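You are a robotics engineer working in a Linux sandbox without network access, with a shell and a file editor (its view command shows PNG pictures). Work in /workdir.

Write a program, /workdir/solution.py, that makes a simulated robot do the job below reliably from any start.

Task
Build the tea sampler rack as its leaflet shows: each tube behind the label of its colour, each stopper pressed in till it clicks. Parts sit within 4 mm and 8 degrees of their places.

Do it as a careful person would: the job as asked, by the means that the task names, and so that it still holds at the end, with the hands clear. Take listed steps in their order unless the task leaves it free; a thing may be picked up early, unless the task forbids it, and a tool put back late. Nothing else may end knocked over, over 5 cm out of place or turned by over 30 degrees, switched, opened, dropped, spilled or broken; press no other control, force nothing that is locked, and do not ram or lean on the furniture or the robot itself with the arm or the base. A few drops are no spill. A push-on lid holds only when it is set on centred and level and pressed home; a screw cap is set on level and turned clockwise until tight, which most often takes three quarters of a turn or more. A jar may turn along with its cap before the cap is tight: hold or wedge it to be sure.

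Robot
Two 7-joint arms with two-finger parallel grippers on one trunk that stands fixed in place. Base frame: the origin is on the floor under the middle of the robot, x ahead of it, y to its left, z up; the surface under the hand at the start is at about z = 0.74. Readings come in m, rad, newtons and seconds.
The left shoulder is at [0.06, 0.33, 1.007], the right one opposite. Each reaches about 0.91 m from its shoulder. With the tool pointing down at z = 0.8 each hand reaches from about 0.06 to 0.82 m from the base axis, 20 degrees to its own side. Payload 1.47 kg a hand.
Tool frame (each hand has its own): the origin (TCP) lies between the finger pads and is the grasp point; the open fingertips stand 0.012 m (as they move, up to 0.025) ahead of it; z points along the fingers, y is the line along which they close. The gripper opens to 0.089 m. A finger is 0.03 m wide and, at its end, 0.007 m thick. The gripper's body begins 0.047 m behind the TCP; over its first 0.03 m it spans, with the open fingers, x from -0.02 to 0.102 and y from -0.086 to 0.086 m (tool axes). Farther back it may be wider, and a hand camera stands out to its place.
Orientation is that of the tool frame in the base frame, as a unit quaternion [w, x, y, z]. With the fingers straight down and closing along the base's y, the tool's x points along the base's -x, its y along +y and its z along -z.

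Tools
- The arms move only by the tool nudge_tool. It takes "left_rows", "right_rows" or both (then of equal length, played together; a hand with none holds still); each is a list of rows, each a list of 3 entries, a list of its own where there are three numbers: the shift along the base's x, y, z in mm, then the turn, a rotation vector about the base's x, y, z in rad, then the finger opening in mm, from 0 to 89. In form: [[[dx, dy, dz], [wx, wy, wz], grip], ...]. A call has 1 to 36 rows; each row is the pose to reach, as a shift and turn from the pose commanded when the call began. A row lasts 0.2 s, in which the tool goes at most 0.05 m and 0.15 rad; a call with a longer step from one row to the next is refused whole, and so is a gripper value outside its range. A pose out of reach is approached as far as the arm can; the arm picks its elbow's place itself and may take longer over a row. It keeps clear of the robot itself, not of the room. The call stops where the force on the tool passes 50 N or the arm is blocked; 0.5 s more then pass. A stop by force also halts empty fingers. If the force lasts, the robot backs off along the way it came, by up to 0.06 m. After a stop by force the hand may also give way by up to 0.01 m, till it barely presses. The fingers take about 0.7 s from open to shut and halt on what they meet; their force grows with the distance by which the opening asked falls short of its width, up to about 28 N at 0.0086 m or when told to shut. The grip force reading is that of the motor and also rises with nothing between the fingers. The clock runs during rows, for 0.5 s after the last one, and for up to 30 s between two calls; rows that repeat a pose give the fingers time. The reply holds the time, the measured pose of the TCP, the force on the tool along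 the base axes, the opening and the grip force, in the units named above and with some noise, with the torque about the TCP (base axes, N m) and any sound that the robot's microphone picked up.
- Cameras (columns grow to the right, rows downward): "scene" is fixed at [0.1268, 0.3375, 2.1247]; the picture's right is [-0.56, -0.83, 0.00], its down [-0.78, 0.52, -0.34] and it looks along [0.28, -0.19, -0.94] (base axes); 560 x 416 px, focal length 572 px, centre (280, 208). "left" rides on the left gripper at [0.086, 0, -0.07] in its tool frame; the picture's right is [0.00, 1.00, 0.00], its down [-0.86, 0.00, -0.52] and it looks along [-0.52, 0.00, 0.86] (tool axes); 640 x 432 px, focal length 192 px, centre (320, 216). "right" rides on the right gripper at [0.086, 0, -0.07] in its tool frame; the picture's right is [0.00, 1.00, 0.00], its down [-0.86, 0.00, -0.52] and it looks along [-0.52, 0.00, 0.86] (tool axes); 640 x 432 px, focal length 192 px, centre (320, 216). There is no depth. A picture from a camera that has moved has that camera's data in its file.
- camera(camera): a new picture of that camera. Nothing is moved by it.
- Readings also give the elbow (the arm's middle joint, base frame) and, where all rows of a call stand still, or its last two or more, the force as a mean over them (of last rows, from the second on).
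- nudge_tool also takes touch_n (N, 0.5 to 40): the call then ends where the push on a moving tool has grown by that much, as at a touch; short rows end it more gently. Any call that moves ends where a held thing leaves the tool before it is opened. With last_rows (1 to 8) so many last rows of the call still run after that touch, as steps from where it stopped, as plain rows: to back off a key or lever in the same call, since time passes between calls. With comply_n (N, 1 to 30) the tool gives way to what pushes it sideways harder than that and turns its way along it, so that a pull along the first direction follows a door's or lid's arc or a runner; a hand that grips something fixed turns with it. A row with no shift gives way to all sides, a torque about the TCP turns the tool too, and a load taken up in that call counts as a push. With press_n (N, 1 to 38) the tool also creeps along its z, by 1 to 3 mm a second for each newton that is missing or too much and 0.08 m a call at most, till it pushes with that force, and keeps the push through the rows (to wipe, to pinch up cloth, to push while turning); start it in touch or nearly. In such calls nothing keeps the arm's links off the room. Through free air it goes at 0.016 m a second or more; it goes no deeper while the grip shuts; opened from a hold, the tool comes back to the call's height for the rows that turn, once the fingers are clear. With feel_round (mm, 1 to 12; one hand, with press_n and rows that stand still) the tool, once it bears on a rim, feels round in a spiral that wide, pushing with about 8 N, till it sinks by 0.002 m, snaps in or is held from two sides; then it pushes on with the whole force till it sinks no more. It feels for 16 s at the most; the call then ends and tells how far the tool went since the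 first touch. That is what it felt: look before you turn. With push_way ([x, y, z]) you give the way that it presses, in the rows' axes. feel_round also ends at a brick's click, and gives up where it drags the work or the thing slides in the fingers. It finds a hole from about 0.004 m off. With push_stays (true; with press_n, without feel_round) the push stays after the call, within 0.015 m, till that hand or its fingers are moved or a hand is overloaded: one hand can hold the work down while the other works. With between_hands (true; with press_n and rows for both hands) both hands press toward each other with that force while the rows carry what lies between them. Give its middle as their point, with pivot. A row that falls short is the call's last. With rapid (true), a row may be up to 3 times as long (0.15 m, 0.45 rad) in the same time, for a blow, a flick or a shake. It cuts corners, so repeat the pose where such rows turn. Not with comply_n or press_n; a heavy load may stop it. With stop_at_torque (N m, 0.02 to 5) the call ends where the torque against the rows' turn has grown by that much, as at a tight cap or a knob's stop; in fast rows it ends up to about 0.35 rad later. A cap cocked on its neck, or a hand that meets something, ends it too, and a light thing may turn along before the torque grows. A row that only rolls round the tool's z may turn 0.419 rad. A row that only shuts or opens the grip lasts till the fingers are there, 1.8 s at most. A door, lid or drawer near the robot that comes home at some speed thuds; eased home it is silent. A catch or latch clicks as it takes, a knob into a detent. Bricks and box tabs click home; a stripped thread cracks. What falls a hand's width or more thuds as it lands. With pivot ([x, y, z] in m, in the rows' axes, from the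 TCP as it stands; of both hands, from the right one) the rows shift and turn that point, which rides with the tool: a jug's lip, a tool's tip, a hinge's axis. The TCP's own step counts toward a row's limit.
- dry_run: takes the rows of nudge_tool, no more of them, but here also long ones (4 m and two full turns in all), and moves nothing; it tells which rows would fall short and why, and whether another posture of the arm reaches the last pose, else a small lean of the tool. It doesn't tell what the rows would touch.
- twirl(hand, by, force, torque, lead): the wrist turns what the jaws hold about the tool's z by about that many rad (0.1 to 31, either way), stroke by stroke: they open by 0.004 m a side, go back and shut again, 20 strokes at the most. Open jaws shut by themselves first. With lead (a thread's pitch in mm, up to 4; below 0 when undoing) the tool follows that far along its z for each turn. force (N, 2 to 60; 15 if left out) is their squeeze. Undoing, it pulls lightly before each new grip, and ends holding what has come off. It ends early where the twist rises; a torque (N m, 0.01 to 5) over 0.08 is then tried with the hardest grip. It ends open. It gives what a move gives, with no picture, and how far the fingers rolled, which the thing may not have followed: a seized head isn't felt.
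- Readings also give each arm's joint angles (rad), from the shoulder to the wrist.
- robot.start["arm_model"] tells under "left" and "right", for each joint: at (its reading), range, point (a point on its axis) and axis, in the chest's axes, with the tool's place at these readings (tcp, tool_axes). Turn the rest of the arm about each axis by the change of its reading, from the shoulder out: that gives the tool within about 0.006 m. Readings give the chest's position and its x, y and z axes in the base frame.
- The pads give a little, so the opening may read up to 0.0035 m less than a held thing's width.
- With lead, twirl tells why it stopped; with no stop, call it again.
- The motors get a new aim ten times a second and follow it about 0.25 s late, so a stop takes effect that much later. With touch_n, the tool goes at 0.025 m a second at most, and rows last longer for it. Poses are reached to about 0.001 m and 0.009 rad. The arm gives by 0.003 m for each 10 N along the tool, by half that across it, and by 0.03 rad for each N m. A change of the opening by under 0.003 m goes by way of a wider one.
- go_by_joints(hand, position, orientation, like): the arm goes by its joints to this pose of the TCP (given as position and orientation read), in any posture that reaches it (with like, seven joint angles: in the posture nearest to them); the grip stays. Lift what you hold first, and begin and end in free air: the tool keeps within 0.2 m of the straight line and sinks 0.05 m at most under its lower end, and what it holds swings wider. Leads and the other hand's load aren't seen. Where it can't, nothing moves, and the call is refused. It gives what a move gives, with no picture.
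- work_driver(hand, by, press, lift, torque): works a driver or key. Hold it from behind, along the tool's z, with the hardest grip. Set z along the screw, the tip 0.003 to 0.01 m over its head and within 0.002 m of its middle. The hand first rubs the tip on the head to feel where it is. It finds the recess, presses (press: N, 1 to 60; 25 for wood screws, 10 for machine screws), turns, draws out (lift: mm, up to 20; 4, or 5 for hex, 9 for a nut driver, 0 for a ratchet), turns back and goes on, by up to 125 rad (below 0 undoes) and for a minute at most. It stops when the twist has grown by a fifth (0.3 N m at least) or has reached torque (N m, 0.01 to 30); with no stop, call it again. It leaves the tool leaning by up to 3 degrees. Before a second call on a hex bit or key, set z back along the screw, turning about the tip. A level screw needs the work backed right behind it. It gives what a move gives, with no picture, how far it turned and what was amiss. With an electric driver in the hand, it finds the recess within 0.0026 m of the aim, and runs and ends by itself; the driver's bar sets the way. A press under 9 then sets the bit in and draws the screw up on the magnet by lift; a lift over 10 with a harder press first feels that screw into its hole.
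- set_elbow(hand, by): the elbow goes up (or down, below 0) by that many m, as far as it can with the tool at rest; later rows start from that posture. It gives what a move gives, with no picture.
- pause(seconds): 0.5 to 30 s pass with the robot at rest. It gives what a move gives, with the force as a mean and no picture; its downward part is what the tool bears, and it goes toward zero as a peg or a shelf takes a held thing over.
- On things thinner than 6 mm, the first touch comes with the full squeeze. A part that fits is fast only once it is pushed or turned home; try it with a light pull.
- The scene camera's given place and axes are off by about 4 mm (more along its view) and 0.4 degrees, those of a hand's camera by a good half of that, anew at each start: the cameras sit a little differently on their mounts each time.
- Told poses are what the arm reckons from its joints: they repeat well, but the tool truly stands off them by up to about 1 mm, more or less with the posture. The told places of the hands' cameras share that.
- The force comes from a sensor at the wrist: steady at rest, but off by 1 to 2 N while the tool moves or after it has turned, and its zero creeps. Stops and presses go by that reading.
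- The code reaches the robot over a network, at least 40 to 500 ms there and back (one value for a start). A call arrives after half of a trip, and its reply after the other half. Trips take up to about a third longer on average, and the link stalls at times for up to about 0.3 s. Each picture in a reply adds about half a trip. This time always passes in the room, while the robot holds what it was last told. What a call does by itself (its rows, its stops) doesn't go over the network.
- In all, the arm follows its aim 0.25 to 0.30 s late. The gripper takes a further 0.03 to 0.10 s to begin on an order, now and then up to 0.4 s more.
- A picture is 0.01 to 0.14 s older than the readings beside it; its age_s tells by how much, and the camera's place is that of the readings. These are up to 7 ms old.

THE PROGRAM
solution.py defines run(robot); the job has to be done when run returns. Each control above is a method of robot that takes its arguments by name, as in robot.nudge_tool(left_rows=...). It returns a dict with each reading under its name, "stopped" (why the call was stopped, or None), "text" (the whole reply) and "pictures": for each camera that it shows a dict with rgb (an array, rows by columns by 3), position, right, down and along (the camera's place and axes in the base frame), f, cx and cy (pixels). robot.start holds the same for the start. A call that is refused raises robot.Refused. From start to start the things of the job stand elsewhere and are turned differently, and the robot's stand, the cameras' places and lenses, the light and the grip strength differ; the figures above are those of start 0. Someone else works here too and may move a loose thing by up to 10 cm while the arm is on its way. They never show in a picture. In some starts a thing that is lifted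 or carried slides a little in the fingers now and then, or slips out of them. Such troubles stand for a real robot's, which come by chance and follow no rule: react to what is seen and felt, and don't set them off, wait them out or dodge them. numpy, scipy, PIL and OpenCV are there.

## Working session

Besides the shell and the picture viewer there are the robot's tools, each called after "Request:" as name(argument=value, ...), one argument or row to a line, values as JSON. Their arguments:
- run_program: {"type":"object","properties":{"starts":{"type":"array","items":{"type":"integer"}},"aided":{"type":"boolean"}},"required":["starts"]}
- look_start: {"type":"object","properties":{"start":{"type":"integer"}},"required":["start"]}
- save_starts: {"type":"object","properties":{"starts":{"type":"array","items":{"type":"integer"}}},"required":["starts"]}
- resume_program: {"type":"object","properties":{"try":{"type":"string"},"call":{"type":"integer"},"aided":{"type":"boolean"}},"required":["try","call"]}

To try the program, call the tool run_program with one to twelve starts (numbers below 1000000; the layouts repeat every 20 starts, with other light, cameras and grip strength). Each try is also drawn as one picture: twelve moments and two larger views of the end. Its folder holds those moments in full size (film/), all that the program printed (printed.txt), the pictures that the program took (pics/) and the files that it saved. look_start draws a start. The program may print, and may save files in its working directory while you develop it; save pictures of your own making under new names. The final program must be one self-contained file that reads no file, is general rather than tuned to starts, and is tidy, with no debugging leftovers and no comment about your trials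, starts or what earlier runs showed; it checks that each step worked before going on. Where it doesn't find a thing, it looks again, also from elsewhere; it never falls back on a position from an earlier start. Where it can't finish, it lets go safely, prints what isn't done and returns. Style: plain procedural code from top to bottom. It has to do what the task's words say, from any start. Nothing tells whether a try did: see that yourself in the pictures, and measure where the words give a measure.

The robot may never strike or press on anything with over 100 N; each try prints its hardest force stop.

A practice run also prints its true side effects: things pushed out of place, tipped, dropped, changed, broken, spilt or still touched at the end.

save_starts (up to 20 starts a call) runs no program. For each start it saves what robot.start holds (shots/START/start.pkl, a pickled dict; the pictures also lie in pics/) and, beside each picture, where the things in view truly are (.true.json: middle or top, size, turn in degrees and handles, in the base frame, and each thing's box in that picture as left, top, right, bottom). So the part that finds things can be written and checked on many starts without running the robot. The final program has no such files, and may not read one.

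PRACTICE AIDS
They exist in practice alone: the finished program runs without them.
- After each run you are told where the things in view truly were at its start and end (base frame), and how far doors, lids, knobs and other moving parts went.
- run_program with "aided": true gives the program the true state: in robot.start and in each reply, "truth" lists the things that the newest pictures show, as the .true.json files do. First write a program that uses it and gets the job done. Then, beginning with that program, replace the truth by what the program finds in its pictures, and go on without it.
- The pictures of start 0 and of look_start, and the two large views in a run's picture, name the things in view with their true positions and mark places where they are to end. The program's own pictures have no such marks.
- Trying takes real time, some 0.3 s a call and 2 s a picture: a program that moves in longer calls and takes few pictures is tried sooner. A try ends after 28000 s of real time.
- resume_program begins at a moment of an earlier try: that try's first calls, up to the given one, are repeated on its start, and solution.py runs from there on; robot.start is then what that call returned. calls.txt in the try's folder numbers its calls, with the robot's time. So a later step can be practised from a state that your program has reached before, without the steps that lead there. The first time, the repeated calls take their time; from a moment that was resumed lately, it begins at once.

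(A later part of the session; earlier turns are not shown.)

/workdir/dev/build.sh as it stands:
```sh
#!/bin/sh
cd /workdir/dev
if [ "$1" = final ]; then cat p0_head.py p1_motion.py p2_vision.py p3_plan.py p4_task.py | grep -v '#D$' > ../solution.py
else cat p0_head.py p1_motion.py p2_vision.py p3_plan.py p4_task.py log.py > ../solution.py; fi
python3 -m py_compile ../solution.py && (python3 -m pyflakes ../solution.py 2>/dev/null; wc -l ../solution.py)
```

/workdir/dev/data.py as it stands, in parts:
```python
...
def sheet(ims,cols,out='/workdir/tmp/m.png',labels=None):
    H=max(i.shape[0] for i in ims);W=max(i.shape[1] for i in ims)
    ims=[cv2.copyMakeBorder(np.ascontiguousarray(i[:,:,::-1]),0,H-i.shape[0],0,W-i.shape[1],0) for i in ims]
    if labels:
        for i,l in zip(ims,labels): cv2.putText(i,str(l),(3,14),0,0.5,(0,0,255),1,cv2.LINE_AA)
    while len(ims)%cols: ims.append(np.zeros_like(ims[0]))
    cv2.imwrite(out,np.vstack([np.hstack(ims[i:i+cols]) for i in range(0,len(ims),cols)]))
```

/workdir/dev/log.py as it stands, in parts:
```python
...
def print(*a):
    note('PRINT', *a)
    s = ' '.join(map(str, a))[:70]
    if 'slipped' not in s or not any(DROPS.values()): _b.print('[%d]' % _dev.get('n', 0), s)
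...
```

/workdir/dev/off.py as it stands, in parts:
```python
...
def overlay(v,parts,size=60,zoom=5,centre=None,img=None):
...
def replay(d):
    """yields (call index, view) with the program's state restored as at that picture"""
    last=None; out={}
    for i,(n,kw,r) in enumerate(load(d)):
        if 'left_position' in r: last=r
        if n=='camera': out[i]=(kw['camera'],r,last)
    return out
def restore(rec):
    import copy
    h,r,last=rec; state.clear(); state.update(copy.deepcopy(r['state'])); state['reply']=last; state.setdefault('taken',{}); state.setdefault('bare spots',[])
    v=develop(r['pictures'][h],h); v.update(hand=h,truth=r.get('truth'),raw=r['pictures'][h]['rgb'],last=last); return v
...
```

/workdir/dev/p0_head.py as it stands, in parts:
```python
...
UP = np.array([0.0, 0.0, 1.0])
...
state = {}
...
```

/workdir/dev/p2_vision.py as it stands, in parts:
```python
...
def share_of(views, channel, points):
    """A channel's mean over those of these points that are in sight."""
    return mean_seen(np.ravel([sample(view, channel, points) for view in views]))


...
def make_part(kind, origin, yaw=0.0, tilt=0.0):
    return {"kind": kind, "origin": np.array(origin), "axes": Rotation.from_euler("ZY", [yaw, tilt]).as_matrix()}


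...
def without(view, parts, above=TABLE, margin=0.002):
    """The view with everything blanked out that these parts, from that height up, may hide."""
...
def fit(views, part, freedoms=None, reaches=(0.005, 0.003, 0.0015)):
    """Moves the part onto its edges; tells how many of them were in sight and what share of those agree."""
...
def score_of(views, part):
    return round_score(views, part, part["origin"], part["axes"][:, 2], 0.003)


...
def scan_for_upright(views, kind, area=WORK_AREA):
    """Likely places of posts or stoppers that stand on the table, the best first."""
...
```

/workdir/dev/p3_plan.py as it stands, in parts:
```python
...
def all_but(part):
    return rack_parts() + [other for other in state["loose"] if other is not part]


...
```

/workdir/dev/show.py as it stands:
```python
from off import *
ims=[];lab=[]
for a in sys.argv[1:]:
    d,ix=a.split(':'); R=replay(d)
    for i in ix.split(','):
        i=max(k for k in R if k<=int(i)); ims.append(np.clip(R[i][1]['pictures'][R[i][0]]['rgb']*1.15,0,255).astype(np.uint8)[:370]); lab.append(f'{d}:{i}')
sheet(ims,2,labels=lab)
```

Request:
run_program(
  starts=[211,212,213,214,215,216,217,218,219,204],
  aided=false,
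)

```text
start 211: the program ran to its end; ended at 996 s after 322 calls; force stops 0; side effects: none; picture: runs/019_start211/film.png
truly, at the start (base frame, m): slate rack foot middle [0.382, 0.308, 0.751], turned 92.0 degrees; rack post middle [0.485, -0.072, 0.779], turned -128.0 degrees; rack post middle [0.41, -0.072, 0.779], turned -125.0 degrees; rack rail middle [0.555, 0.134, 0.745], turned -55.0 degrees; red sample tube middle [0.611, 0.332, 0.803], turned -63.0 degrees; cream sample tube middle [0.547, 0.334, 0.803], turned -63.0 degrees; green sample tube middle [0.584, 0.385, 0.803], turned -63.0 degrees; yellow sample tube middle [0.521, 0.387, 0.803], turned -63.0 degrees; blue sample tube middle [0.557, 0.439, 0.803], turned -63.0 degrees; tube stopper middle [0.635, -0.128, 0.752], turned -90.0 degrees; tube stopper middle [0.479, -0.125, 0.752], turned -53.0 degrees; tube stopper middle [0.441, -0.259, 0.752], turned -82.0 degrees; tube stopper middle [0.527, -0.199, 0.752], turned -88.0 degrees; tube stopper middle [0.493, -0.266, 0.752], turned -95.0 degrees; filling block middle [0.559, 0.373, 0.754], turned -63.0 degrees; leaflet middle [0.776, 0.414, 0.873], turned -92.0 degrees
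truly, at the end (base frame, m): slate rack foot middle [0.382, 0.308, 0.751], turned 92.0 degrees; rack post middle [0.387, 0.19, 0.787], turned 24.0 degrees; rack post middle [0.41, -0.072, 0.779], turned -125.0 degrees; rack rail middle [0.555, 0.134, 0.745], turned -55.0 degrees; red sample tube middle [0.611, 0.332, 0.803], turned -63.0 degrees; cream sample tube middle [0.547, 0.334, 0.803], turned -63.0 degrees; green sample tube middle [0.584, 0.385, 0.803], turned -63.0 degrees; yellow sample tube middle [0.521, 0.387, 0.803], turned -63.0 degrees; blue sample tube middle [0.557, 0.439, 0.803], turned -63.0 degrees; tube stopper middle [0.635, -0.128, 0.752], turned -90.0 degrees; tube stopper middle [0.441, -0.259, 0.752], turned -82.0 degrees; tube stopper middle [0.527, -0.199, 0.752], turned -88.0 degrees; tube stopper middle [0.493, -0.266, 0.752], turned -95.0 degrees; filling block middle [0.559, 0.373, 0.754], turned -63.0 degrees
Trouble: the post is not where it was.
Trouble: there is no post where one seemed to be.
Trouble: no loose post is to be seen.
Trouble: there is no post where one seemed to be.
Trouble: there is no post where one seemed to be.
Trouble: there is no post where one seemed to be.
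Trouble: there is no post where one seemed to be.
Trouble: no loose post is to be seen.
Trouble: no loose post is to be seen.
Trouble: no loose post is to be seen.
Trouble: no loose post is to be seen.
Trouble: no loose post is to be seen.
Trouble: no loose post is to be seen.
Trouble: no loose post is to be seen.
Not done: post, rail, tube, tube, tube, tube, tube, stopper, stopper, stopper, stopper, stopper, the last check.

start 212: the program ran to its end; ended at 613 s after 283 calls; force stops 0; side effects: none; picture: runs/019_start212/film.png
truly, at the start (base frame, m): slate rack foot middle [0.365, -0.031, 0.751], turned 104.0 degrees; rack post middle [0.415, -0.26, 0.779], turned -113.0 degrees; rack post middle [0.458, -0.211, 0.779], turned -69.0 degrees; rack rail middle [0.52, -0.05, 0.745], turned -99.0 degrees; red sample tube middle [0.521, 0.186, 0.803], turned -80.0 degrees; cream sample tube middle [0.461, 0.206, 0.803], turned -80.0 degrees; green sample tube middle [0.511, 0.245, 0.803], turned -80.0 degrees; yellow sample tube middle [0.451, 0.265, 0.803], turned -80.0 degrees; blue sample tube middle [0.501, 0.305, 0.803], turned -80.0 degrees; tube stopper middle [0.512, -0.235, 0.752], turned -102.0 degrees; tube stopper middle [0.42, -0.357, 0.752], turned -97.0 degrees; tube stopper middle [0.378, -0.423, 0.752], turned 99.0 degrees; tube stopper middle [0.584, -0.25, 0.752], turned -91.0 degrees; tube stopper middle [0.558, -0.341, 0.752], turned -107.0 degrees; filling block middle [0.483, 0.241, 0.754], turned -80.0 degrees; leaflet middle [0.731, 0.211, 0.873], turned -94.0 degrees
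truly, at the end (base frame, m): slate rack foot middle [0.365, -0.031, 0.751], turned 104.0 degrees; rack post middle [0.338, 0.083, 0.787], turned -177.0 degrees; rack rail middle [0.366, -0.032, 0.817], turned -77.0 degrees; red sample tube middle [0.386, -0.113, 0.805], turned -68.0 degrees; cream sample tube middle [0.375, -0.072, 0.805], turned -76.0 degrees; green sample tube middle [0.366, -0.031, 0.805], turned -76.0 degrees; yellow sample tube middle [0.356, 0.009, 0.805], turned -77.0 degrees; blue sample tube middle [0.346, 0.05, 0.805], turned -76.0 degrees; tube stopper middle [0.366, -0.031, 0.864], turned 68.0 degrees; tube stopper middle [0.386, -0.113, 0.864], turned 96.0 degrees; tube stopper middle [0.375, -0.072, 0.864], turned -43.0 degrees; tube stopper middle [0.346, 0.05, 0.864], turned 28.0 degrees; tube stopper middle [0.356, 0.009, 0.864], turned 27.0 degrees; filling block middle [0.483, 0.241, 0.754], turned -80.0 degrees
Trouble: the rail does not go in.
Trouble: the rail slipped out of the fingers.
The rack is built.

start 213: the program ran to its end; ended at 518 s after 232 calls; force stops 0; side effects: none; picture: runs/019_start213/film.png
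truly, at the start (base frame, m): slate rack foot middle [0.374, -0.024, 0.751], turned -126.0 degrees; rack post middle [0.317, -0.235, 0.779], turned -116.0 degrees; rack post middle [0.416, -0.301, 0.779], turned -82.0 degrees; rack rail middle [0.546, -0.052, 0.745], turned -94.0 degrees; red sample tube middle [0.544, 0.197, 0.803], turned -73.0 degrees; cream sample tube middle [0.481, 0.209, 0.803], turned -73.0 degrees; green sample tube middle [0.526, 0.255, 0.803], turned -73.0 degrees; yellow sample tube middle [0.464, 0.267, 0.803], turned -73.0 degrees; blue sample tube middle [0.508, 0.312, 0.803], turned -73.0 degrees; tube stopper middle [0.37, -0.271, 0.752], turned 63.0 degrees; tube stopper middle [0.424, -0.236, 0.752], turned -75.0 degrees; tube stopper middle [0.367, -0.348, 0.752], turned -106.0 degrees; tube stopper middle [0.472, -0.21, 0.752], turned -93.0 degrees; tube stopper middle [0.539, -0.28, 0.752], turned -59.0 degrees; filling block middle [0.499, 0.246, 0.754], turned -73.0 degrees; leaflet middle [0.726, 0.301, 0.873], turned -84.0 degrees
truly, at the end (base frame, m): slate rack foot middle [0.371, -0.027, 0.751], turned -127.0 degrees; rack post middle [0.3, -0.121, 0.787], turned -105.0 degrees; rack post middle [0.441, 0.068, 0.787], turned -29.0 degrees; rack rail middle [0.371, -0.027, 0.817], turned -126.0 degrees; red sample tube middle [0.421, 0.041, 0.805], turned -126.0 degrees; cream sample tube middle [0.396, 0.007, 0.805], turned -126.0 degrees; green sample tube middle [0.371, -0.026, 0.805], turned -127.0 degrees; yellow sample tube middle [0.345, -0.06, 0.805], turned -133.0 degrees; blue sample tube middle [0.321, -0.094, 0.805], turned -126.0 degrees; tube stopper middle [0.421, 0.041, 0.864], turned 23.0 degrees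; tube stopper middle [0.371, -0.026, 0.864], turned -67.0 degrees; tube stopper middle [0.396, 0.007, 0.864], turned -141.0 degrees; tube stopper middle [0.345, -0.06, 0.864], turned -145.0 degrees; tube stopper middle [0.321, -0.094, 0.864], turned -156.0 degrees; filling block middle [0.499, 0.246, 0.754], turned -73.0 degrees; leaflet middle [0.726, 0.301, 0.873], turned -84.0 degrees
The rack is built.

start 214: the program ran to its end; ended at 512 s after 242 calls; force stops 0; side effects: none; picture: runs/019_start214/film.png
truly, at the start (base frame, m): slate rack foot middle [0.295, 0.04, 0.751], turned -71.0 degrees; rack post middle [0.364, -0.125, 0.779], turned -106.0 degrees; rack post middle [0.472, -0.161, 0.779], turned -103.0 degrees; rack rail middle [0.467, 0.026, 0.745], turned -83.0 degrees; red sample tube middle [0.49, 0.25, 0.803], turned -92.0 degrees; cream sample tube middle [0.435, 0.282, 0.803], turned -92.0 degrees; green sample tube middle [0.493, 0.31, 0.803], turned -92.0 degrees; yellow sample tube middle [0.438, 0.342, 0.803], turned -92.0 degrees; blue sample tube middle [0.495, 0.37, 0.803], turned -92.0 degrees; tube stopper middle [0.532, -0.143, 0.752], turned -4.0 degrees; tube stopper middle [0.331, -0.23, 0.752], turned -96.0 degrees; tube stopper middle [0.264, -0.209, 0.752], turned 2.0 degrees; tube stopper middle [0.404, -0.179, 0.752], turned -94.0 degrees; tube stopper middle [0.35, -0.316, 0.752], turned -113.0 degrees; filling block middle [0.465, 0.311, 0.754], turned -92.0 degrees; leaflet middle [0.692, 0.314, 0.873], turned -88.0 degrees
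truly, at the end (base frame, m): slate rack foot middle [0.295, 0.04, 0.751], turned -71.0 degrees; rack post middle [0.257, 0.152, 0.787], turned -87.0 degrees; rack rail middle [0.296, 0.04, 0.817], turned -71.0 degrees; red sample tube middle [0.269, 0.12, 0.805], turned -68.0 degrees; cream sample tube middle [0.282, 0.08, 0.805], turned -71.0 degrees; green sample tube middle [0.296, 0.041, 0.805], turned -71.0 degrees; yellow sample tube middle [0.309, 0.001, 0.805], turned -71.0 degrees; blue sample tube middle [0.322, -0.039, 0.805], turned -71.0 degrees; tube stopper middle [0.322, -0.039, 0.864], turned -61.0 degrees; tube stopper middle [0.309, 0.001, 0.864], turned -107.0 degrees; tube stopper middle [0.269, 0.12, 0.864], turned 97.0 degrees; tube stopper middle [0.282, 0.08, 0.864], turned -76.0 degrees; tube stopper middle [0.296, 0.041, 0.864], turned -95.0 degrees; filling block middle [0.465, 0.311, 0.754], turned -92.0 degrees
The rack is built.

start 215: the program ran to its end; ended at 517 s after 240 calls; force stops 0; side effects: none; picture: runs/019_start215/film.png
truly, at the start (base frame, m): slate rack foot middle [0.405, 0.029, 0.751], turned 130.0 degrees; rack post middle [0.382, -0.176, 0.779], turned -107.0 degrees; rack post middle [0.525, -0.14, 0.779], turned -127.0 degrees; rack rail middle [0.593, 0.114, 0.745], turned -92.0 degrees; red sample tube middle [0.476, 0.262, 0.803], turned -88.0 degrees; cream sample tube middle [0.419, 0.29, 0.803], turned -88.0 degrees; green sample tube middle [0.474, 0.322, 0.803], turned -88.0 degrees; yellow sample tube middle [0.417, 0.35, 0.803], turned -88.0 degrees; blue sample tube middle [0.473, 0.382, 0.803], turned -88.0 degrees; tube stopper middle [0.576, -0.125, 0.752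], turned -128.0 degrees; tube stopper middle [0.381, -0.268, 0.752], turned -119.0 degrees; tube stopper middle [0.326, -0.15, 0.752], turned 154.0 degrees; tube stopper middle [0.459, -0.159, 0.752], turned -131.0 degrees; tube stopper middle [0.553, -0.264, 0.752], turned -128.0 degrees; filling block middle [0.446, 0.321, 0.754], turned -88.0 degrees; leaflet middle [0.731, -0.17, 0.873], turned 90.0 degrees
truly, at the end (base frame, m): slate rack foot middle [0.405, 0.029, 0.751], turned 130.0 degrees; rack post middle [0.481, -0.063, 0.787], turned -98.0 degrees; rack post middle [0.331, 0.119, 0.787], turned 137.0 degrees; rack rail middle [0.406, 0.028, 0.817], turned -51.0 degrees; red sample tube middle [0.459, -0.037, 0.805], turned -50.0 degrees; cream sample tube middle [0.432, -0.004, 0.805], turned -51.0 degrees; green sample tube middle [0.406, 0.029, 0.805], turned -49.0 degrees; yellow sample tube middle [0.379, 0.061, 0.805], turned -50.0 degrees; blue sample tube middle [0.352, 0.093, 0.805], turned -51.0 degrees; tube stopper middle [0.352, 0.093, 0.864], turned -162.0 degrees; tube stopper middle [0.459, -0.037, 0.864], turned -95.0 degrees; tube stopper middle [0.432, -0.004, 0.864], turned 148.0 degrees; tube stopper middle [0.406, 0.029, 0.864], turned -122.0 degrees; tube stopper middle [0.379, 0.061, 0.864], turned -105.0 degrees; leaflet middle [0.731, -0.17, 0.873], turned 90.0 degrees; filling block middle [0.446, 0.321, 0.754], turned -88.0 degrees
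The rack is built.

start 216: the program ran to its end; ended at 510 s after 247 calls; force stops 0; side effects: none; picture: runs/019_start216/film.png
truly, at the start (base frame, m): slate rack foot middle [0.35, 0.079, 0.751], turned 85.0 degrees; rack post middle [0.344, -0.128, 0.779], turned -127.0 degrees; rack post middle [0.346, -0.275, 0.779], turned -79.0 degrees; rack rail middle [0.48, -0.029, 0.745], turned 105.0 degrees; red sample tube middle [0.497, 0.305, 0.803], turned -66.0 degrees; cream sample tube middle [0.433, 0.31, 0.803], turned -66.0 degrees; green sample tube middle [0.472, 0.36, 0.803], turned -66.0 degrees; yellow sample tube middle [0.409, 0.365, 0.803], turned -66.0 degrees; blue sample tube middle [0.448, 0.415, 0.803], turned -66.0 degrees; tube stopper middle [0.345, -0.204, 0.752], turned -148.0 degrees; tube stopper middle [0.408, -0.234, 0.752], turned 81.0 degrees; tube stopper middle [0.371, -0.317, 0.752], turned -77.0 degrees; tube stopper middle [0.53, -0.219, 0.752], turned -97.0 degrees; tube stopper middle [0.54, -0.27, 0.752], turned -89.0 degrees; filling block middle [0.447, 0.349, 0.754], turned -66.0 degrees; leaflet middle [0.692, 0.315, 0.873], turned -95.0 degrees
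truly, at the end (base frame, m): slate rack foot middle [0.35, 0.079, 0.751], turned 85.0 degrees; rack post middle [0.34, -0.038, 0.787], turned -117.0 degrees; rack post middle [0.36, 0.197, 0.787], turned -4.0 degrees; rack rail middle [0.35, 0.079, 0.817], turned 85.0 degrees; red sample tube middle [0.343, -0.004, 0.805], turned -95.0 degrees; cream sample tube middle [0.346, 0.038, 0.805], turned -95.0 degrees; green sample tube middle [0.351, 0.08, 0.805], turned -95.0 degrees; yellow sample tube middle [0.354, 0.121, 0.805], turned -95.0 degrees; blue sample tube middle [0.358, 0.163, 0.805], turned -95.0 degrees; tube stopper middle [0.346, 0.038, 0.864], turned 177.0 degrees; tube stopper middle [0.343, -0.004, 0.864], turned 61.0 degrees; tube stopper middle [0.351, 0.08, 0.864], turned -83.0 degrees; tube stopper middle [0.354, 0.121, 0.864], turned -161.0 degrees; tube stopper middle [0.358, 0.163, 0.864], turned -170.0 degrees; filling block middle [0.447, 0.349, 0.754], turned -66.0 degrees
Trouble: the tube needs a closer look.
The rack is built.

start 217: the program ran to its end; ended at 521 s after 238 calls; force stops 0; side effects: none; picture: runs/019_start217/film.png
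truly, at the start (base frame, m): slate rack foot middle [0.364, 0.029, 0.751], turned 82.0 degrees; rack post middle [0.312, -0.147, 0.779], turned -95.0 degrees; rack post middle [0.338, -0.204, 0.779], turned -63.0 degrees; rack rail middle [0.536, -0.007, 0.745], turned 60.0 degrees; red sample tube middle [0.476, 0.275, 0.803], turned -98.0 degrees; cream sample tube middle [0.425, 0.313, 0.803], turned -98.0 degrees; green sample tube middle [0.484, 0.335, 0.803], turned -98.0 degrees; yellow sample tube middle [0.433, 0.372, 0.803], turned -98.0 degrees; blue sample tube middle [0.493, 0.394, 0.803], turned -98.0 degrees; tube stopper middle [0.452, -0.17, 0.752], turned -75.0 degrees; tube stopper middle [0.578, -0.193, 0.752], turned -95.0 degrees; tube stopper middle [0.397, -0.318, 0.752], turned -97.0 degrees; tube stopper middle [0.529, -0.186, 0.752], turned -64.0 degrees; tube stopper middle [0.528, -0.263, 0.752], turned -92.0 degrees; leaflet middle [0.731, -0.17, 0.873], turned 90.0 degrees; filling block middle [0.457, 0.339, 0.754], turned -98.0 degrees
truly, at the end (base frame, m): slate rack foot middle [0.364, 0.029, 0.751], turned 82.0 degrees; rack post middle [0.348, -0.088, 0.787], turned -103.0 degrees; rack post middle [0.38, 0.146, 0.787], turned 4.0 degrees; rack rail middle [0.364, 0.028, 0.817], turned 82.0 degrees; red sample tube middle [0.353, -0.055, 0.805], turned -98.0 degrees; cream sample tube middle [0.359, -0.013, 0.805], turned -97.0 degrees; green sample tube middle [0.364, 0.028, 0.805], turned -98.0 degrees; yellow sample tube middle [0.37, 0.07, 0.805], turned -98.0 degrees; blue sample tube middle [0.376, 0.112, 0.805], turned -98.0 degrees; tube stopper middle [0.359, -0.013, 0.864], turned -112.0 degrees; tube stopper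 middle [0.376, 0.112, 0.864], turned -148.0 degrees; tube stopper middle [0.353, -0.055, 0.864], turned -106.0 degrees; tube stopper middle [0.37, 0.07, 0.864], turned 3.0 degrees; tube stopper middle [0.364, 0.028, 0.864], turned -115.0 degrees
The rack is built.

start 218: the program ran to its end; ended at 490 s after 232 calls; force stops 0; side effects: none; picture: runs/019_start218/film.png
truly, at the start (base frame, m): slate rack foot middle [0.495, -0.048, 0.751], turned -134.0 degrees; rack post middle [0.451, -0.212, 0.779], turned -62.0 degrees; rack post middle [0.496, -0.268, 0.779], turned -126.0 degrees; rack rail middle [0.68, -0.026, 0.745], turned -89.0 degrees; red sample tube middle [0.687, 0.164, 0.803], turned -98.0 degrees; cream sample tube middle [0.636, 0.201, 0.803], turned -98.0 degrees; green sample tube middle [0.695, 0.223, 0.803], turned -98.0 degrees; yellow sample tube middle [0.644, 0.26, 0.803], turned -98.0 degrees; blue sample tube middle [0.704, 0.282, 0.803], turned -98.0 degrees; tube stopper middle [0.613, -0.207, 0.752], turned -82.0 degrees; tube stopper middle [0.673, -0.19, 0.752], turned 86.0 degrees; tube stopper middle [0.454, -0.357, 0.752], turned -1.0 degrees; tube stopper middle [0.69, -0.279, 0.752], turned -68.0 degrees; tube stopper middle [0.573, -0.259, 0.752], turned -53.0 degrees; filling block middle [0.668, 0.227, 0.754], turned -98.0 degrees; leaflet middle [0.831, -0.22, 0.873], turned 90.0 degrees
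truly, at the end (base frame, m): slate rack foot middle [0.495, -0.048, 0.751], turned -134.0 degrees; rack post middle [0.577, 0.036, 0.787], turned -17.0 degrees; rack post middle [0.412, -0.132, 0.787], turned -111.0 degrees; rack rail middle [0.495, -0.048, 0.817], turned -134.0 degrees; red sample tube middle [0.553, 0.012, 0.805], turned -134.0 degrees; cream sample tube middle [0.524, -0.019, 0.805], turned -134.0 degrees; green sample tube middle [0.494, -0.048, 0.805], turned -134.0 degrees; yellow sample tube middle [0.466, -0.078, 0.805], turned -134.0 degrees; blue sample tube middle [0.436, -0.109, 0.805], turned -134.0 degrees; tube stopper middle [0.494, -0.048, 0.864], turned -142.0 degrees; tube stopper middle [0.466, -0.078, 0.864], turned 27.0 degrees; tube stopper middle [0.553, 0.012, 0.864], turned -46.0 degrees; tube stopper middle [0.436, -0.109, 0.864], turned -157.0 degrees; tube stopper middle [0.524, -0.019, 0.864], turned -112.0 degrees; filling block middle [0.668, 0.227, 0.754], turned -98.0 degrees; leaflet middle [0.831, -0.22, 0.873], turned 90.0 degrees
The rack is built.

start 219: the program ran to its end; ended at 502 s after 229 calls; force stops 0; side effects: none; picture: runs/019_start219/film.png
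truly, at the start (base frame, m): slate rack foot middle [0.331, -0.01, 0.751], turned 31.0 degrees; rack post middle [0.248, -0.166, 0.779], turned -99.0 degrees; rack post middle [0.345, -0.159, 0.779], turned -86.0 degrees; rack rail middle [0.522, 0.118, 0.745], turned 85.0 degrees; red sample tube middle [0.367, 0.181, 0.803], turned -83.0 degrees; cream sample tube middle [0.307, 0.203, 0.803], turned -83.0 degrees; green sample tube middle [0.359, 0.24, 0.803], turned -83.0 degrees; yellow sample tube middle [0.3, 0.263, 0.803], turned -83.0 degrees; blue sample tube middle [0.351, 0.3, 0.803], turned -83.0 degrees; tube stopper middle [0.528, -0.124, 0.752], turned -71.0 degrees; tube stopper middle [0.402, -0.209, 0.752], turned -74.0 degrees; tube stopper middle [0.284, -0.326, 0.752], turned -100.0 degrees; tube stopper middle [0.389, -0.261, 0.752], turned -99.0 degrees; tube stopper middle [0.513, -0.229, 0.752], turned -101.0 degrees; filling block middle [0.331, 0.237, 0.754], turned -83.0 degrees; leaflet middle [0.707, 0.274, 0.873], turned -92.0 degrees
truly, at the end (base frame, m): slate rack foot middle [0.331, -0.01, 0.751], turned 31.0 degrees; rack post middle [0.431, 0.051, 0.787], turned -98.0 degrees; rack post middle [0.229, -0.071, 0.787], turned -100.0 degrees; rack rail middle [0.331, -0.009, 0.817], turned 31.0 degrees; red sample tube middle [0.258, -0.052, 0.805], turned -149.0 degrees; cream sample tube middle [0.294, -0.031, 0.805], turned -149.0 degrees; green sample tube middle [0.33, -0.009, 0.805], turned -149.0 degrees; yellow sample tube middle [0.367, 0.012, 0.805], turned -149.0 degrees; blue sample tube middle [0.402, 0.034, 0.805], turned -149.0 degrees; tube stopper middle [0.402, 0.034, 0.864], turned 155.0 degrees;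 tube stopper middle [0.258, -0.052, 0.864], turned -148.0 degrees; tube stopper middle [0.33, -0.009, 0.864], turned -159.0 degrees; tube stopper middle [0.294, -0.031, 0.864], turned -174.0 degrees; tube stopper middle [0.367, 0.012, 0.864], turned 140.0 degrees; filling block middle [0.331, 0.237, 0.754], turned -83.0 degrees; leaflet middle [0.707, 0.274, 0.873], turned -92.0 degrees
The rack is built.

start 204: the program ran to its end; ended at 511 s after 236 calls; force stops 0; side effects: none; picture: runs/019_start204/film.png
truly, at the start (base frame, m): slate rack foot middle [0.459, -0.027, 0.751], turned 108.0 degrees; rack post middle [0.385, -0.218, 0.779], turned -98.0 degrees; rack post middle [0.395, -0.296, 0.779], turned -111.0 degrees; rack rail middle [0.61, -0.025, 0.745], turned -81.0 degrees; red sample tube middle [0.438, 0.196, 0.803], turned -96.0 degrees; cream sample tube middle [0.385, 0.232, 0.803], turned -96.0 degrees; green sample tube middle [0.444, 0.256, 0.803], turned -96.0 degrees; yellow sample tube middle [0.392, 0.291, 0.803], turned -96.0 degrees; blue sample tube middle [0.451, 0.315, 0.803], turned -96.0 degrees; tube stopper middle [0.475, -0.263, 0.752], turned -179.0 degrees; tube stopper middle [0.45, -0.328, 0.752], turned -114.0 degrees; tube stopper middle [0.52, -0.282, 0.752], turned -84.0 degrees; tube stopper middle [0.592, -0.31, 0.752], turned -88.0 degrees; tube stopper middle [0.613, -0.356, 0.752], turned -92.0 degrees; filling block middle [0.416, 0.259, 0.754], turned -96.0 degrees; leaflet middle [0.781, -0.27, 0.873], turned 90.0 degrees
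truly, at the end (base frame, m): slate rack foot middle [0.459, -0.027, 0.751], turned 107.0 degrees; rack post middle [0.424, 0.086, 0.787], turned 147.0 degrees; rack rail middle [0.46, -0.026, 0.817], turned -73.0 degrees; red sample tube middle [0.485, -0.107, 0.805], turned -82.0 degrees; cream sample tube middle [0.472, -0.067, 0.805], turned -73.0 degrees; green sample tube middle [0.46, -0.027, 0.805], turned -73.0 degrees; yellow sample tube middle [0.447, 0.013, 0.805], turned -72.0 degrees; blue sample tube middle [0.434, 0.053, 0.805], turned -72.0 degrees; tube stopper middle [0.472, -0.067, 0.864], turned 154.0 degrees; tube stopper middle [0.485, -0.107, 0.864], turned -96.0 degrees; tube stopper middle [0.46, -0.027, 0.864], turned -83.0 degrees; tube stopper middle [0.447, 0.013, 0.864], turned -70.0 degrees; tube stopper middle [0.434, 0.053, 0.864], turned -133.0 degrees; filling block middle [0.416, 0.259, 0.754], turned -96.0 degrees; leaflet middle [0.781, -0.27, 0.873], turned 90.0 degrees
The rack is built.
```

```bash
cd /workdir/runs/019_start211 && ls | head; ls pics | head -40; head -70 calls.txt | cut -c1-150
```

```text
calls.txt
film
film.png
pics
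printed.txt
solution.py
000_left.json
000_left.png
000_right.json
000_right.png
000_scene.json
000_scene.png
005_right.json
005_right.png
007_right.json
007_right.png
011_left.json
011_left.png
014_left.json
014_left.png
018_left.json
018_left.png
021_left.json
021_left.png
023_left.json
023_left.png
028_right.json
028_right.png
030_right.json
030_right.png
033_right.json
033_right.png
039_left.json
039_left.png
043_left.json
043_left.png
045_left.json
045_left.png
049_right.json
049_right.png
052_right.json
052_right.png
056_left.json
056_left.png
059_left.json
059_left.png
1 3.2 s nudge_tool
2 4.9 s set_elbow
3 7.2 s nudge_tool
4 7.7 s camera
5 10.6 s nudge_tool
6 10.9 s camera
7 14.1 s nudge_tool
8 17.6 s nudge_tool
9 18.1 s camera
10 21.2 s nudge_tool
11 21.6 s camera
12 32.5 s nudge_tool
13 34.2 s nudge_tool
14 34.6 s camera
15 37.5 s nudge_tool
16 37.9 s camera
17 41.2 s nudge_tool
18 41.6 s camera
19 45.4 s nudge_tool
20 50.9 s nudge_tool
21 51.3 s camera
22 54.4 s nudge_tool
23 54.8 s camera
24 58.4 s nudge_tool
25 58.7 s camera
26 64.6 s nudge_tool
27 68.1 s nudge_tool
28 71.3 s nudge_tool
29 71.7 s camera
30 74.0 s nudge_tool
31 77.1 s nudge_tool
32 77.5 s camera
33 80.5 s nudge_tool
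34 80.9 s camera
35 84.4 s nudge_tool
36 87.3 s nudge_tool
37 87.7 s camera
38 90.6 s nudge_tool
39 91.0 s camera
40 111.8 s nudge_tool
41 115.8 s nudge_tool
42 116.2 s camera
43 119.7 s nudge_tool
44 120.1 s camera
45 123.6 s nudge_tool
46 124.0 s camera
47 134.1 s nudge_tool
48 134.4 s camera
49 138.0 s nudge_tool
50 138.4 s camera
51 141.3 s nudge_tool
52 145.2 s nudge_tool
53 145.6 s camera
54 149.1 s nudge_tool
55 149.4 s camera
56 169.3 s nudge_tool
57 174.2 s nudge_tool
58 177.3 s nudge_tool
59 177.7 s camera
60 182.2 s nudge_tool
61 182.6 s camera
62 184.1 s nudge_tool
63 185.8 s nudge_tool
64 191.3 s nudge_tool
65 192.9 s nudge_tool
66 193.3 s camera
67 195.6 s nudge_tool
68 197.4 s nudge_tool
69 199.1 s nudge_tool
70 202.7 s nudge_tool
```

```bash
cd /workdir/dev && sed -i 's/^LAST_STEP = .*/LAST_STEP = 3/; s/^TIME_OUT = .*/TIME_OUT = 330/' log.py && ./build.sh
```

```text
1700 ../solution.py
```

Request:
run_program(
  starts=[211,212],
  aided=true,
)

```text
start 211: the program ran to its end; ended at 373 s after 126 calls; force stops 0; side effects: none; picture: runs/020_start211/film.png
truly, at the start (base frame, m): slate rack foot middle [0.382, 0.308, 0.751], turned 92.0 degrees; rack post middle [0.485, -0.072, 0.779], turned -128.0 degrees; rack post middle [0.41, -0.072, 0.779], turned -125.0 degrees; rack rail middle [0.555, 0.134, 0.745], turned -55.0 degrees; red sample tube middle [0.611, 0.332, 0.803], turned -63.0 degrees; cream sample tube middle [0.547, 0.334, 0.803], turned -63.0 degrees; green sample tube middle [0.584, 0.385, 0.803], turned -63.0 degrees; yellow sample tube middle [0.521, 0.387, 0.803], turned -63.0 degrees; blue sample tube middle [0.557, 0.439, 0.803], turned -63.0 degrees; tube stopper middle [0.635,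 -0.128, 0.752], turned -90.0 degrees; tube stopper middle [0.479, -0.125, 0.752], turned -53.0 degrees; tube stopper middle [0.441, -0.259, 0.752], turned -82.0 degrees; tube stopper middle [0.527, -0.199, 0.752], turned -88.0 degrees; tube stopper middle [0.493, -0.266, 0.752], turned -95.0 degrees; filling block middle [0.559, 0.373, 0.754], turned -63.0 degrees; leaflet middle [0.776, 0.414, 0.873], turned -92.0 degrees
truly, at the end (base frame, m): slate rack foot middle [0.382, 0.308, 0.751], turned 92.0 degrees; rack post middle [0.386, 0.19, 0.787], turned -50.0 degrees; rack post middle [0.41, -0.072, 0.779], turned -125.0 degrees; rack rail middle [0.556, 0.134, 0.745], turned -55.0 degrees; red sample tube middle [0.611, 0.332, 0.803], turned -63.0 degrees; cream sample tube middle [0.547, 0.334, 0.803], turned -63.0 degrees; green sample tube middle [0.584, 0.385, 0.803], turned -63.0 degrees; yellow sample tube middle [0.521, 0.387, 0.803], turned -63.0 degrees; blue sample tube middle [0.557, 0.439, 0.803], turned -63.0 degrees; tube stopper middle [0.635, -0.128, 0.752], turned -90.0 degrees; tube stopper middle [0.479, -0.125, 0.752], turned -53.0 degrees; tube stopper middle [0.441, -0.259, 0.752], turned -82.0 degrees; tube stopper middle [0.527, -0.199, 0.752], turned -88.0 degrees; tube stopper middle [0.493, -0.266, 0.752], turned -95.0 degrees; filling block middle [0.559, 0.373, 0.754], turned -63.0 degrees
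[29] Trouble: the post is not where it was.
[46] Trouble: there is no post where one seemed to be.
[64] Trouble: the post slipped out of the fingers.
[126] Not done: post, rail, tube, tube, tube, tube, tube, stopper, stopper, 
built 1, t=373, real 433 s

start 212: the program ran to its end; ended at 227 s after 101 calls; force stops 0; side effects: none; picture: runs/020_start212/film.png
truly, at the start (base frame, m): slate rack foot middle [0.365, -0.031, 0.751], turned 104.0 degrees; rack post middle [0.415, -0.26, 0.779], turned -113.0 degrees; rack post middle [0.458, -0.211, 0.779], turned -69.0 degrees; rack rail middle [0.52, -0.05, 0.745], turned -99.0 degrees; red sample tube middle [0.521, 0.186, 0.803], turned -80.0 degrees; cream sample tube middle [0.461, 0.206, 0.803], turned -80.0 degrees; green sample tube middle [0.511, 0.245, 0.803], turned -80.0 degrees; yellow sample tube middle [0.451, 0.265, 0.803], turned -80.0 degrees; blue sample tube middle [0.501, 0.305, 0.803], turned -80.0 degrees; tube stopper middle [0.512, -0.235, 0.752], turned -102.0 degrees; tube stopper middle [0.42, -0.357, 0.752], turned -97.0 degrees; tube stopper middle [0.378, -0.423, 0.752], turned 99.0 degrees; tube stopper middle [0.584, -0.25, 0.752], turned -91.0 degrees; tube stopper middle [0.558, -0.341, 0.752], turned -107.0 degrees; filling block middle [0.483, 0.241, 0.754], turned -80.0 degrees; leaflet middle [0.731, 0.211, 0.873], turned -94.0 degrees
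truly, at the end (base frame, m): slate rack foot middle [0.365, -0.031, 0.751], turned 104.0 degrees; rack post middle [0.393, -0.146, 0.787], turned -99.0 degrees; rack post middle [0.338, 0.083, 0.787], turned -175.0 degrees; rack rail middle [0.366, -0.032, 0.817], turned -77.0 degrees; red sample tube middle [0.521, 0.186, 0.803], turned -80.0 degrees; cream sample tube middle [0.461, 0.206, 0.803], turned -80.0 degrees; green sample tube middle [0.511, 0.245, 0.803], turned -80.0 degrees; yellow sample tube middle [0.451, 0.265, 0.803], turned -80.0 degrees; blue sample tube middle [0.501, 0.305, 0.803], turned -80.0 degrees; tube stopper middle [0.512, -0.235, 0.752], turned -102.0 degrees; tube stopper middle [0.42, -0.357, 0.752], turned -97.0 degrees; tube stopper middle [0.378, -0.423, 0.752], turned 99.0 degrees; tube stopper middle [0.584, -0.25, 0.752], turned -91.0 degrees; tube stopper middle [0.558, -0.341, 0.752], turned -107.0 degrees; filling block middle [0.483, 0.241, 0.754], turned -80.0 degrees
[61] Trouble: the right hand fell short of its goal (stopped in row 17 (rig
[101] Not done: tube, tube, tube, tube, tube, stopper, stopper, stopper, sto
built 3, t=226, real 291 s
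```

```bash
cd /workdir/dev && head -40 ../runs/020_start211/notes.txt | cut -c1-600; python3 show.py 020_start211:4,6,9,11,29,48
```

```text
[11] survey ['red', 'cream', 'green', 'yellow', 'blue'] [('bloc', '', [0.56, 0.376], 0.0, ''), ('tube', 'red', [0.612, 0.334], 0.7, ''), ('tube', 'cream', [0.548, 0.336], 0.92, ''), ('tube', 'green', [0.585, 0.388], 0.77, ''), ('tube', 'yellow', [0.521, 0.39], 0.91, ''), ('tube', 'blue', [0.558, 0.442], 0.6, ''), ('rail', '', [0.559, 0.131], 1.36, ''), ('stop', '', [0.638, -0.132], 0.79, ''), ('stop', '', [0.481, -0.128], 0.71, ''), ('stop', '', [0.528, -0.203], 0.64, ''), ('stop', '', [0.494, -0.271], 0.58, ''), ('stop', '', [0.445, -0.262], 0.57, ''), ('post', '', [0.486, -0.078], 0.76, ''),
[18] calibrated left [-0.8 -1.1  4.2 -0.1 -1.9 -0.9] agree 1.00
[25] calibrated right [ 0.9 -3.8 -2.3  2.4  2.4  0.7] agree 1.00
[25] == post (-0.1185, 0.0) t=58
[29] post  [-8.6  2.6] agree 0.16 of 95 score 0.00
[29] PRINT Trouble: the post is not where it was.
[39] stray? post None [ 0.176 -0.134  0.788] tilt 8 score 0.43 False True
[39] stray? post None [0.177 0.14  0.782] tilt 171 score 0.50 True True
[39] stray? post None [ 0.177 -0.038  0.789] tilt 21 score 0.51 False True
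[39] stray? post None [0.809 0.561 0.761] tilt 71 score 0.78 True True
[39] stray? post None [ 0.661 -0.4    0.834] tilt 47 score 0.35 False True
[39] stray? post None [0.776 0.521 0.779] tilt 112 score 0.65 False True
[39] survey ['red', 'cream', 'green', 'yellow', 'blue'] [('bloc', '', [0.559, 0.372], 0.0, ''), ('tube', 'red', [0.611, 0.331], 0.81, ''), ('tube', 'cream', [0.548, 0.333], 0.93, ''), ('tube', 'green', [0.584, 0.385], 0.61, ''), ('tube', 'yellow', [0.521, 0.387], 0.86, ''), ('tube', 'blue', [0.558, 0.439], 0.68, ''), ('rail', '', [0.556, 0.134], 1.38, ''), ('stop', '', [0.441, -0.26], 0.84, ''), ('stop', '', [0.48, -0.125], 0.78, ''), ('stop', '', [0.494, -0.267], 0.74, ''), ('stop', '', [0.528, -0.2], 0.74, ''), ('stop', '', [0.636, -0.129], 0.66, ''), ('post', '', [0.485, -0.072], 0.87, ''),
[46] TRUTH []
[46] stray? post None [0.161 0.087 0.78 ] tilt 11 score 0.33 True True
[46] stray? post None [0.16  0.108 0.781] tilt 167 score 0.34 True True
[46] stray? post None [0.161 0.167 0.779] tilt 166 score 0.33 True True
[46] stray? post None [0.186 0.248 0.829] tilt 129 score 0.43 False True
[46] stray? post None [0.203 0.074 0.835] tilt 145 score 0.35 False True
[46] stray? post None [0.202 0.08  0.834] tilt 135 score 0.34 False True
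[46] PRINT Trouble: there is no post where one seemed to be.
[55] stray? post None [0.793 0.562 0.763] tilt 66 score 0.45 True True
[55] stray? post None [0.683 0.366 0.829] tilt 54 score 0.53 False True
[55] stray? post None [0.661 0.387 0.879] tilt 59 score 0.45 False True
[55] stray? post None [ 0.31  -0.004  0.874] tilt 160 score 0.63 False True
[55] stray? post None [0.689 0.394 0.844] tilt 123 score 0.60 False True
[55] stray? post None [0.705 0.387 0.803] tilt 62 score 0.38 False True
[55] survey ['red', 'cream', 'green', 'yellow', 'blue'] [('bloc', '', [0.559, 0.373], 0.0, ''), ('tube', 'red', [0.611, 0.332], 0.78, ''), ('tube', 'cream', [0.548, 0.333], 0.94, ''), ('tube', 'green', [0.585, 0.385], 0.79, ''), ('tube', 'yellow', [0.521, 0.387], 0.9, ''), ('tube', 'blue', [0.558, 0.439], 0.69, ''), ('rail', '', [0.556, 0.134], 1.36, ''), ('stop', '', [0.441, -0.26], 0.88, ''), ('stop', '', [0.48, -0.126], 0.86, ''), ('stop', '', [0.636, -0.129], 0.8, ''), ('stop', '', [0.494, -0.266], 0.78, ''), ('stop', '', [0.528, -0.199], 0.75, ''), ('post', '', [0.485, -0.072], 0.86, '')]
[55] == post (-0.1185, 0.0) t=148
[59] post  [0.5 0.8] agree 1.00 of 95 score 0.91
[59] pick post left turn 1.54 lean 0.00 cost 0.47 [0.62, 0.49, 0.166, 1.676, -0.093, 0.988, -1.536]
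[61] post  [0.5 0.3] agree 0.85 of 101 score 0.94
[62] opening 0.0161
[64]    t=191.8 heard=None stopped=stopped in row 23 (left hand): the held thing left the tool; the commanded pose 
[64] PRINT Trouble: the post slipped out of the fingers.
[76] stray? post None [0.507 0.111 0.748] tilt 89 score 0.99 True True
[76] stray? post None [0.507 0.111 0.749] tilt 89 score 0.99 True True
[76] stray? post None [0.507 0.111 0.749] tilt 90 score 0.99 True True
[76] stray? post None [0.507 0.111 0.749] tilt 89 score 0.99 True True
[76] stray? post None [0.506 0.111 0.749] tilt 90 score 0.99 True True
```

View /workdir/tmp/m.png

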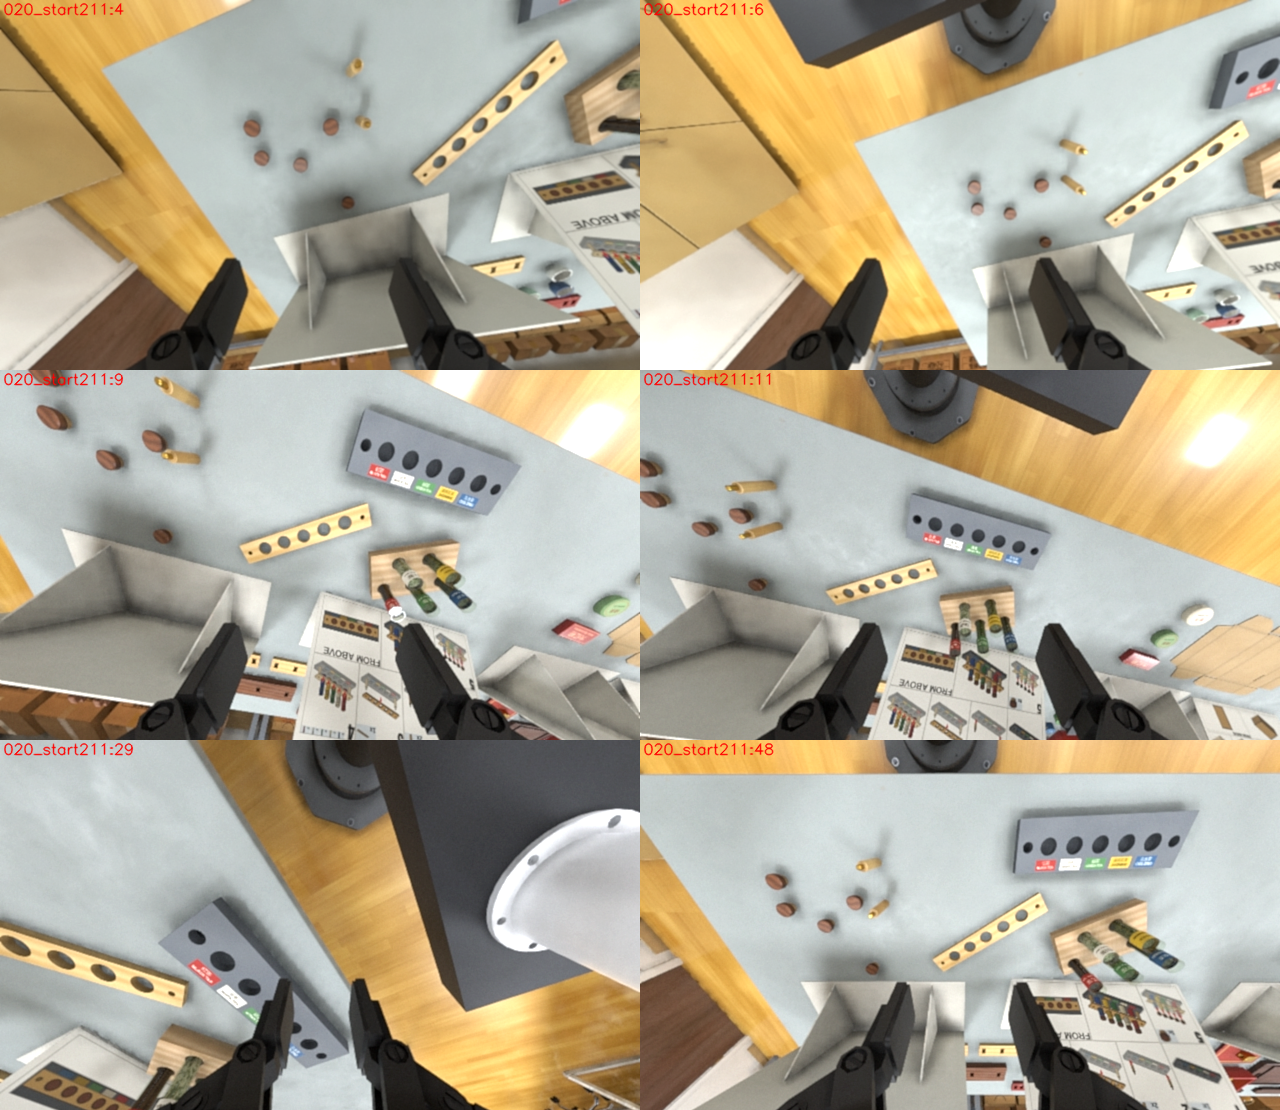

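```bash
cd /workdir/dev && cat > t39.py <<'EOF'
from off import *
d=sys.argv[1]; R=replay(d); ix=sorted(R)[:4]; vs=[restore(R[i]) for i in ix]; restore(R[sorted(R)[4]])
print([(p['kind'],p['origin'].round(3)[:2].tolist(),round(p['score'],2)) for p in state['loose'] if p['kind']=='post'])
state['loose']=[p for p in state['loose'] if p['kind']!='post']
ov=[without(v,all_but(None)) for v in vs]; ims=[]
for p in scan_for_upright(ov,'post'): print(p['origin'].round(3),round(p['score'],2),[round(float(score_of([v],p)),2) for v in ov],[round(float(share_of([v],'beech',p['origin']+0.032*UP[None])),2) for v in ov],fit(ov,p)['agree'])
for c in ([0.41,-0.072],scan_for_upright(ov,'post')[1]['origin'][:2]):
    p=make_part('post',[*c,0.74]); print(c,[round(float(score_of([v],p)),2) for v in ov],[round(float(share_of([v],'beech',p['origin']+0.032*UP[None])),2) for v in ov])
    ims+=[overlay(v,[p],size=80,zoom=4) for v in ov]
sheet(ims,4)
EOF
python3 t39.py 020_start211
```

```text
[('post', [0.486, -0.078], np.float64(0.76)), ('post', [0.28, 0.253], np.float64(0.64))]
[ 0.488 -0.078  0.74 ] 0.76 [0.73, 0.76, 0.61, 0.99] [1.0, 1.0, 1.0, 1.0] 0.6239067055393586
[0.28  0.245 0.74 ] 0.64 [0.0, 0.0, 0.13, 0.74] [0.0, 0.0, 0.0, 1.0] 0.5945945945945946
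[ 0.413 -0.075  0.74 ] 0.61 [0.86, 0.72, 0.15, 0.82] [1.0, 1.0, 1.0, 1.0] 0.424
[0.278 0.152 0.74 ] 0.44 [0.0, 0.0, 0.0, 0.49] [0.0, 0.0, 0.0, 1.0] 0.5164835164835165
[ 0.288 -0.245  0.74 ] 0.33 [0.04, 0.5, 0.0, 0.0] [0.0, 1.0, 0.0, 0.0] 0.5916666666666667
[0.278 0.175 0.74 ] 0.32 [0.0, 0.0, 0.0, 0.38] [0.0, 0.0, 0.0, 1.0] 0.5568181818181818
[0.283 0.22  0.74 ] 0.29 [0.0, 0.0, 0.16, 0.22] [0.0, 0.0, 0.0, 1.0] 0.45454545454545453
[0.283 0.09  0.74 ] 0.28 [0.0, 0.36, 0.0, 0.2] [0.0, 1.0, 0.0, 1.0] 0.26973684210526316
[0.283 0.112 0.74 ] 0.28 [0.0, 0.3, 0.0, 0.2] [0.0, 0.0, 0.0, 1.0] 0.36065573770491804
[ 0.283 -0.1    0.74 ] 0.24 [0.0, 0.09, 0.0, 0.53] [0.0, 1.0, 0.0, 1.0] 0.25
[ 0.278 -0.15   0.74 ] 0.22 [0.0, 0.17, 0.0, 0.03] [0.0, 1.0, 0.0, 0.0] 0.8314606741573034
[ 0.283 -0.075  0.74 ] 0.22 [0.0, 0.08, 0.0, 0.39] [0.0, 1.0, 0.0, 1.0] 0.25748502994011974
[0.41, -0.072] [0.26, 0.02, 0.96, 0.92] [1.0, 0.99, 1.0, 1.0]
[0.28  0.245] [0.0, 0.0, 0.13, 0.74] [0.0, 0.0, 0.0, 1.0]
```

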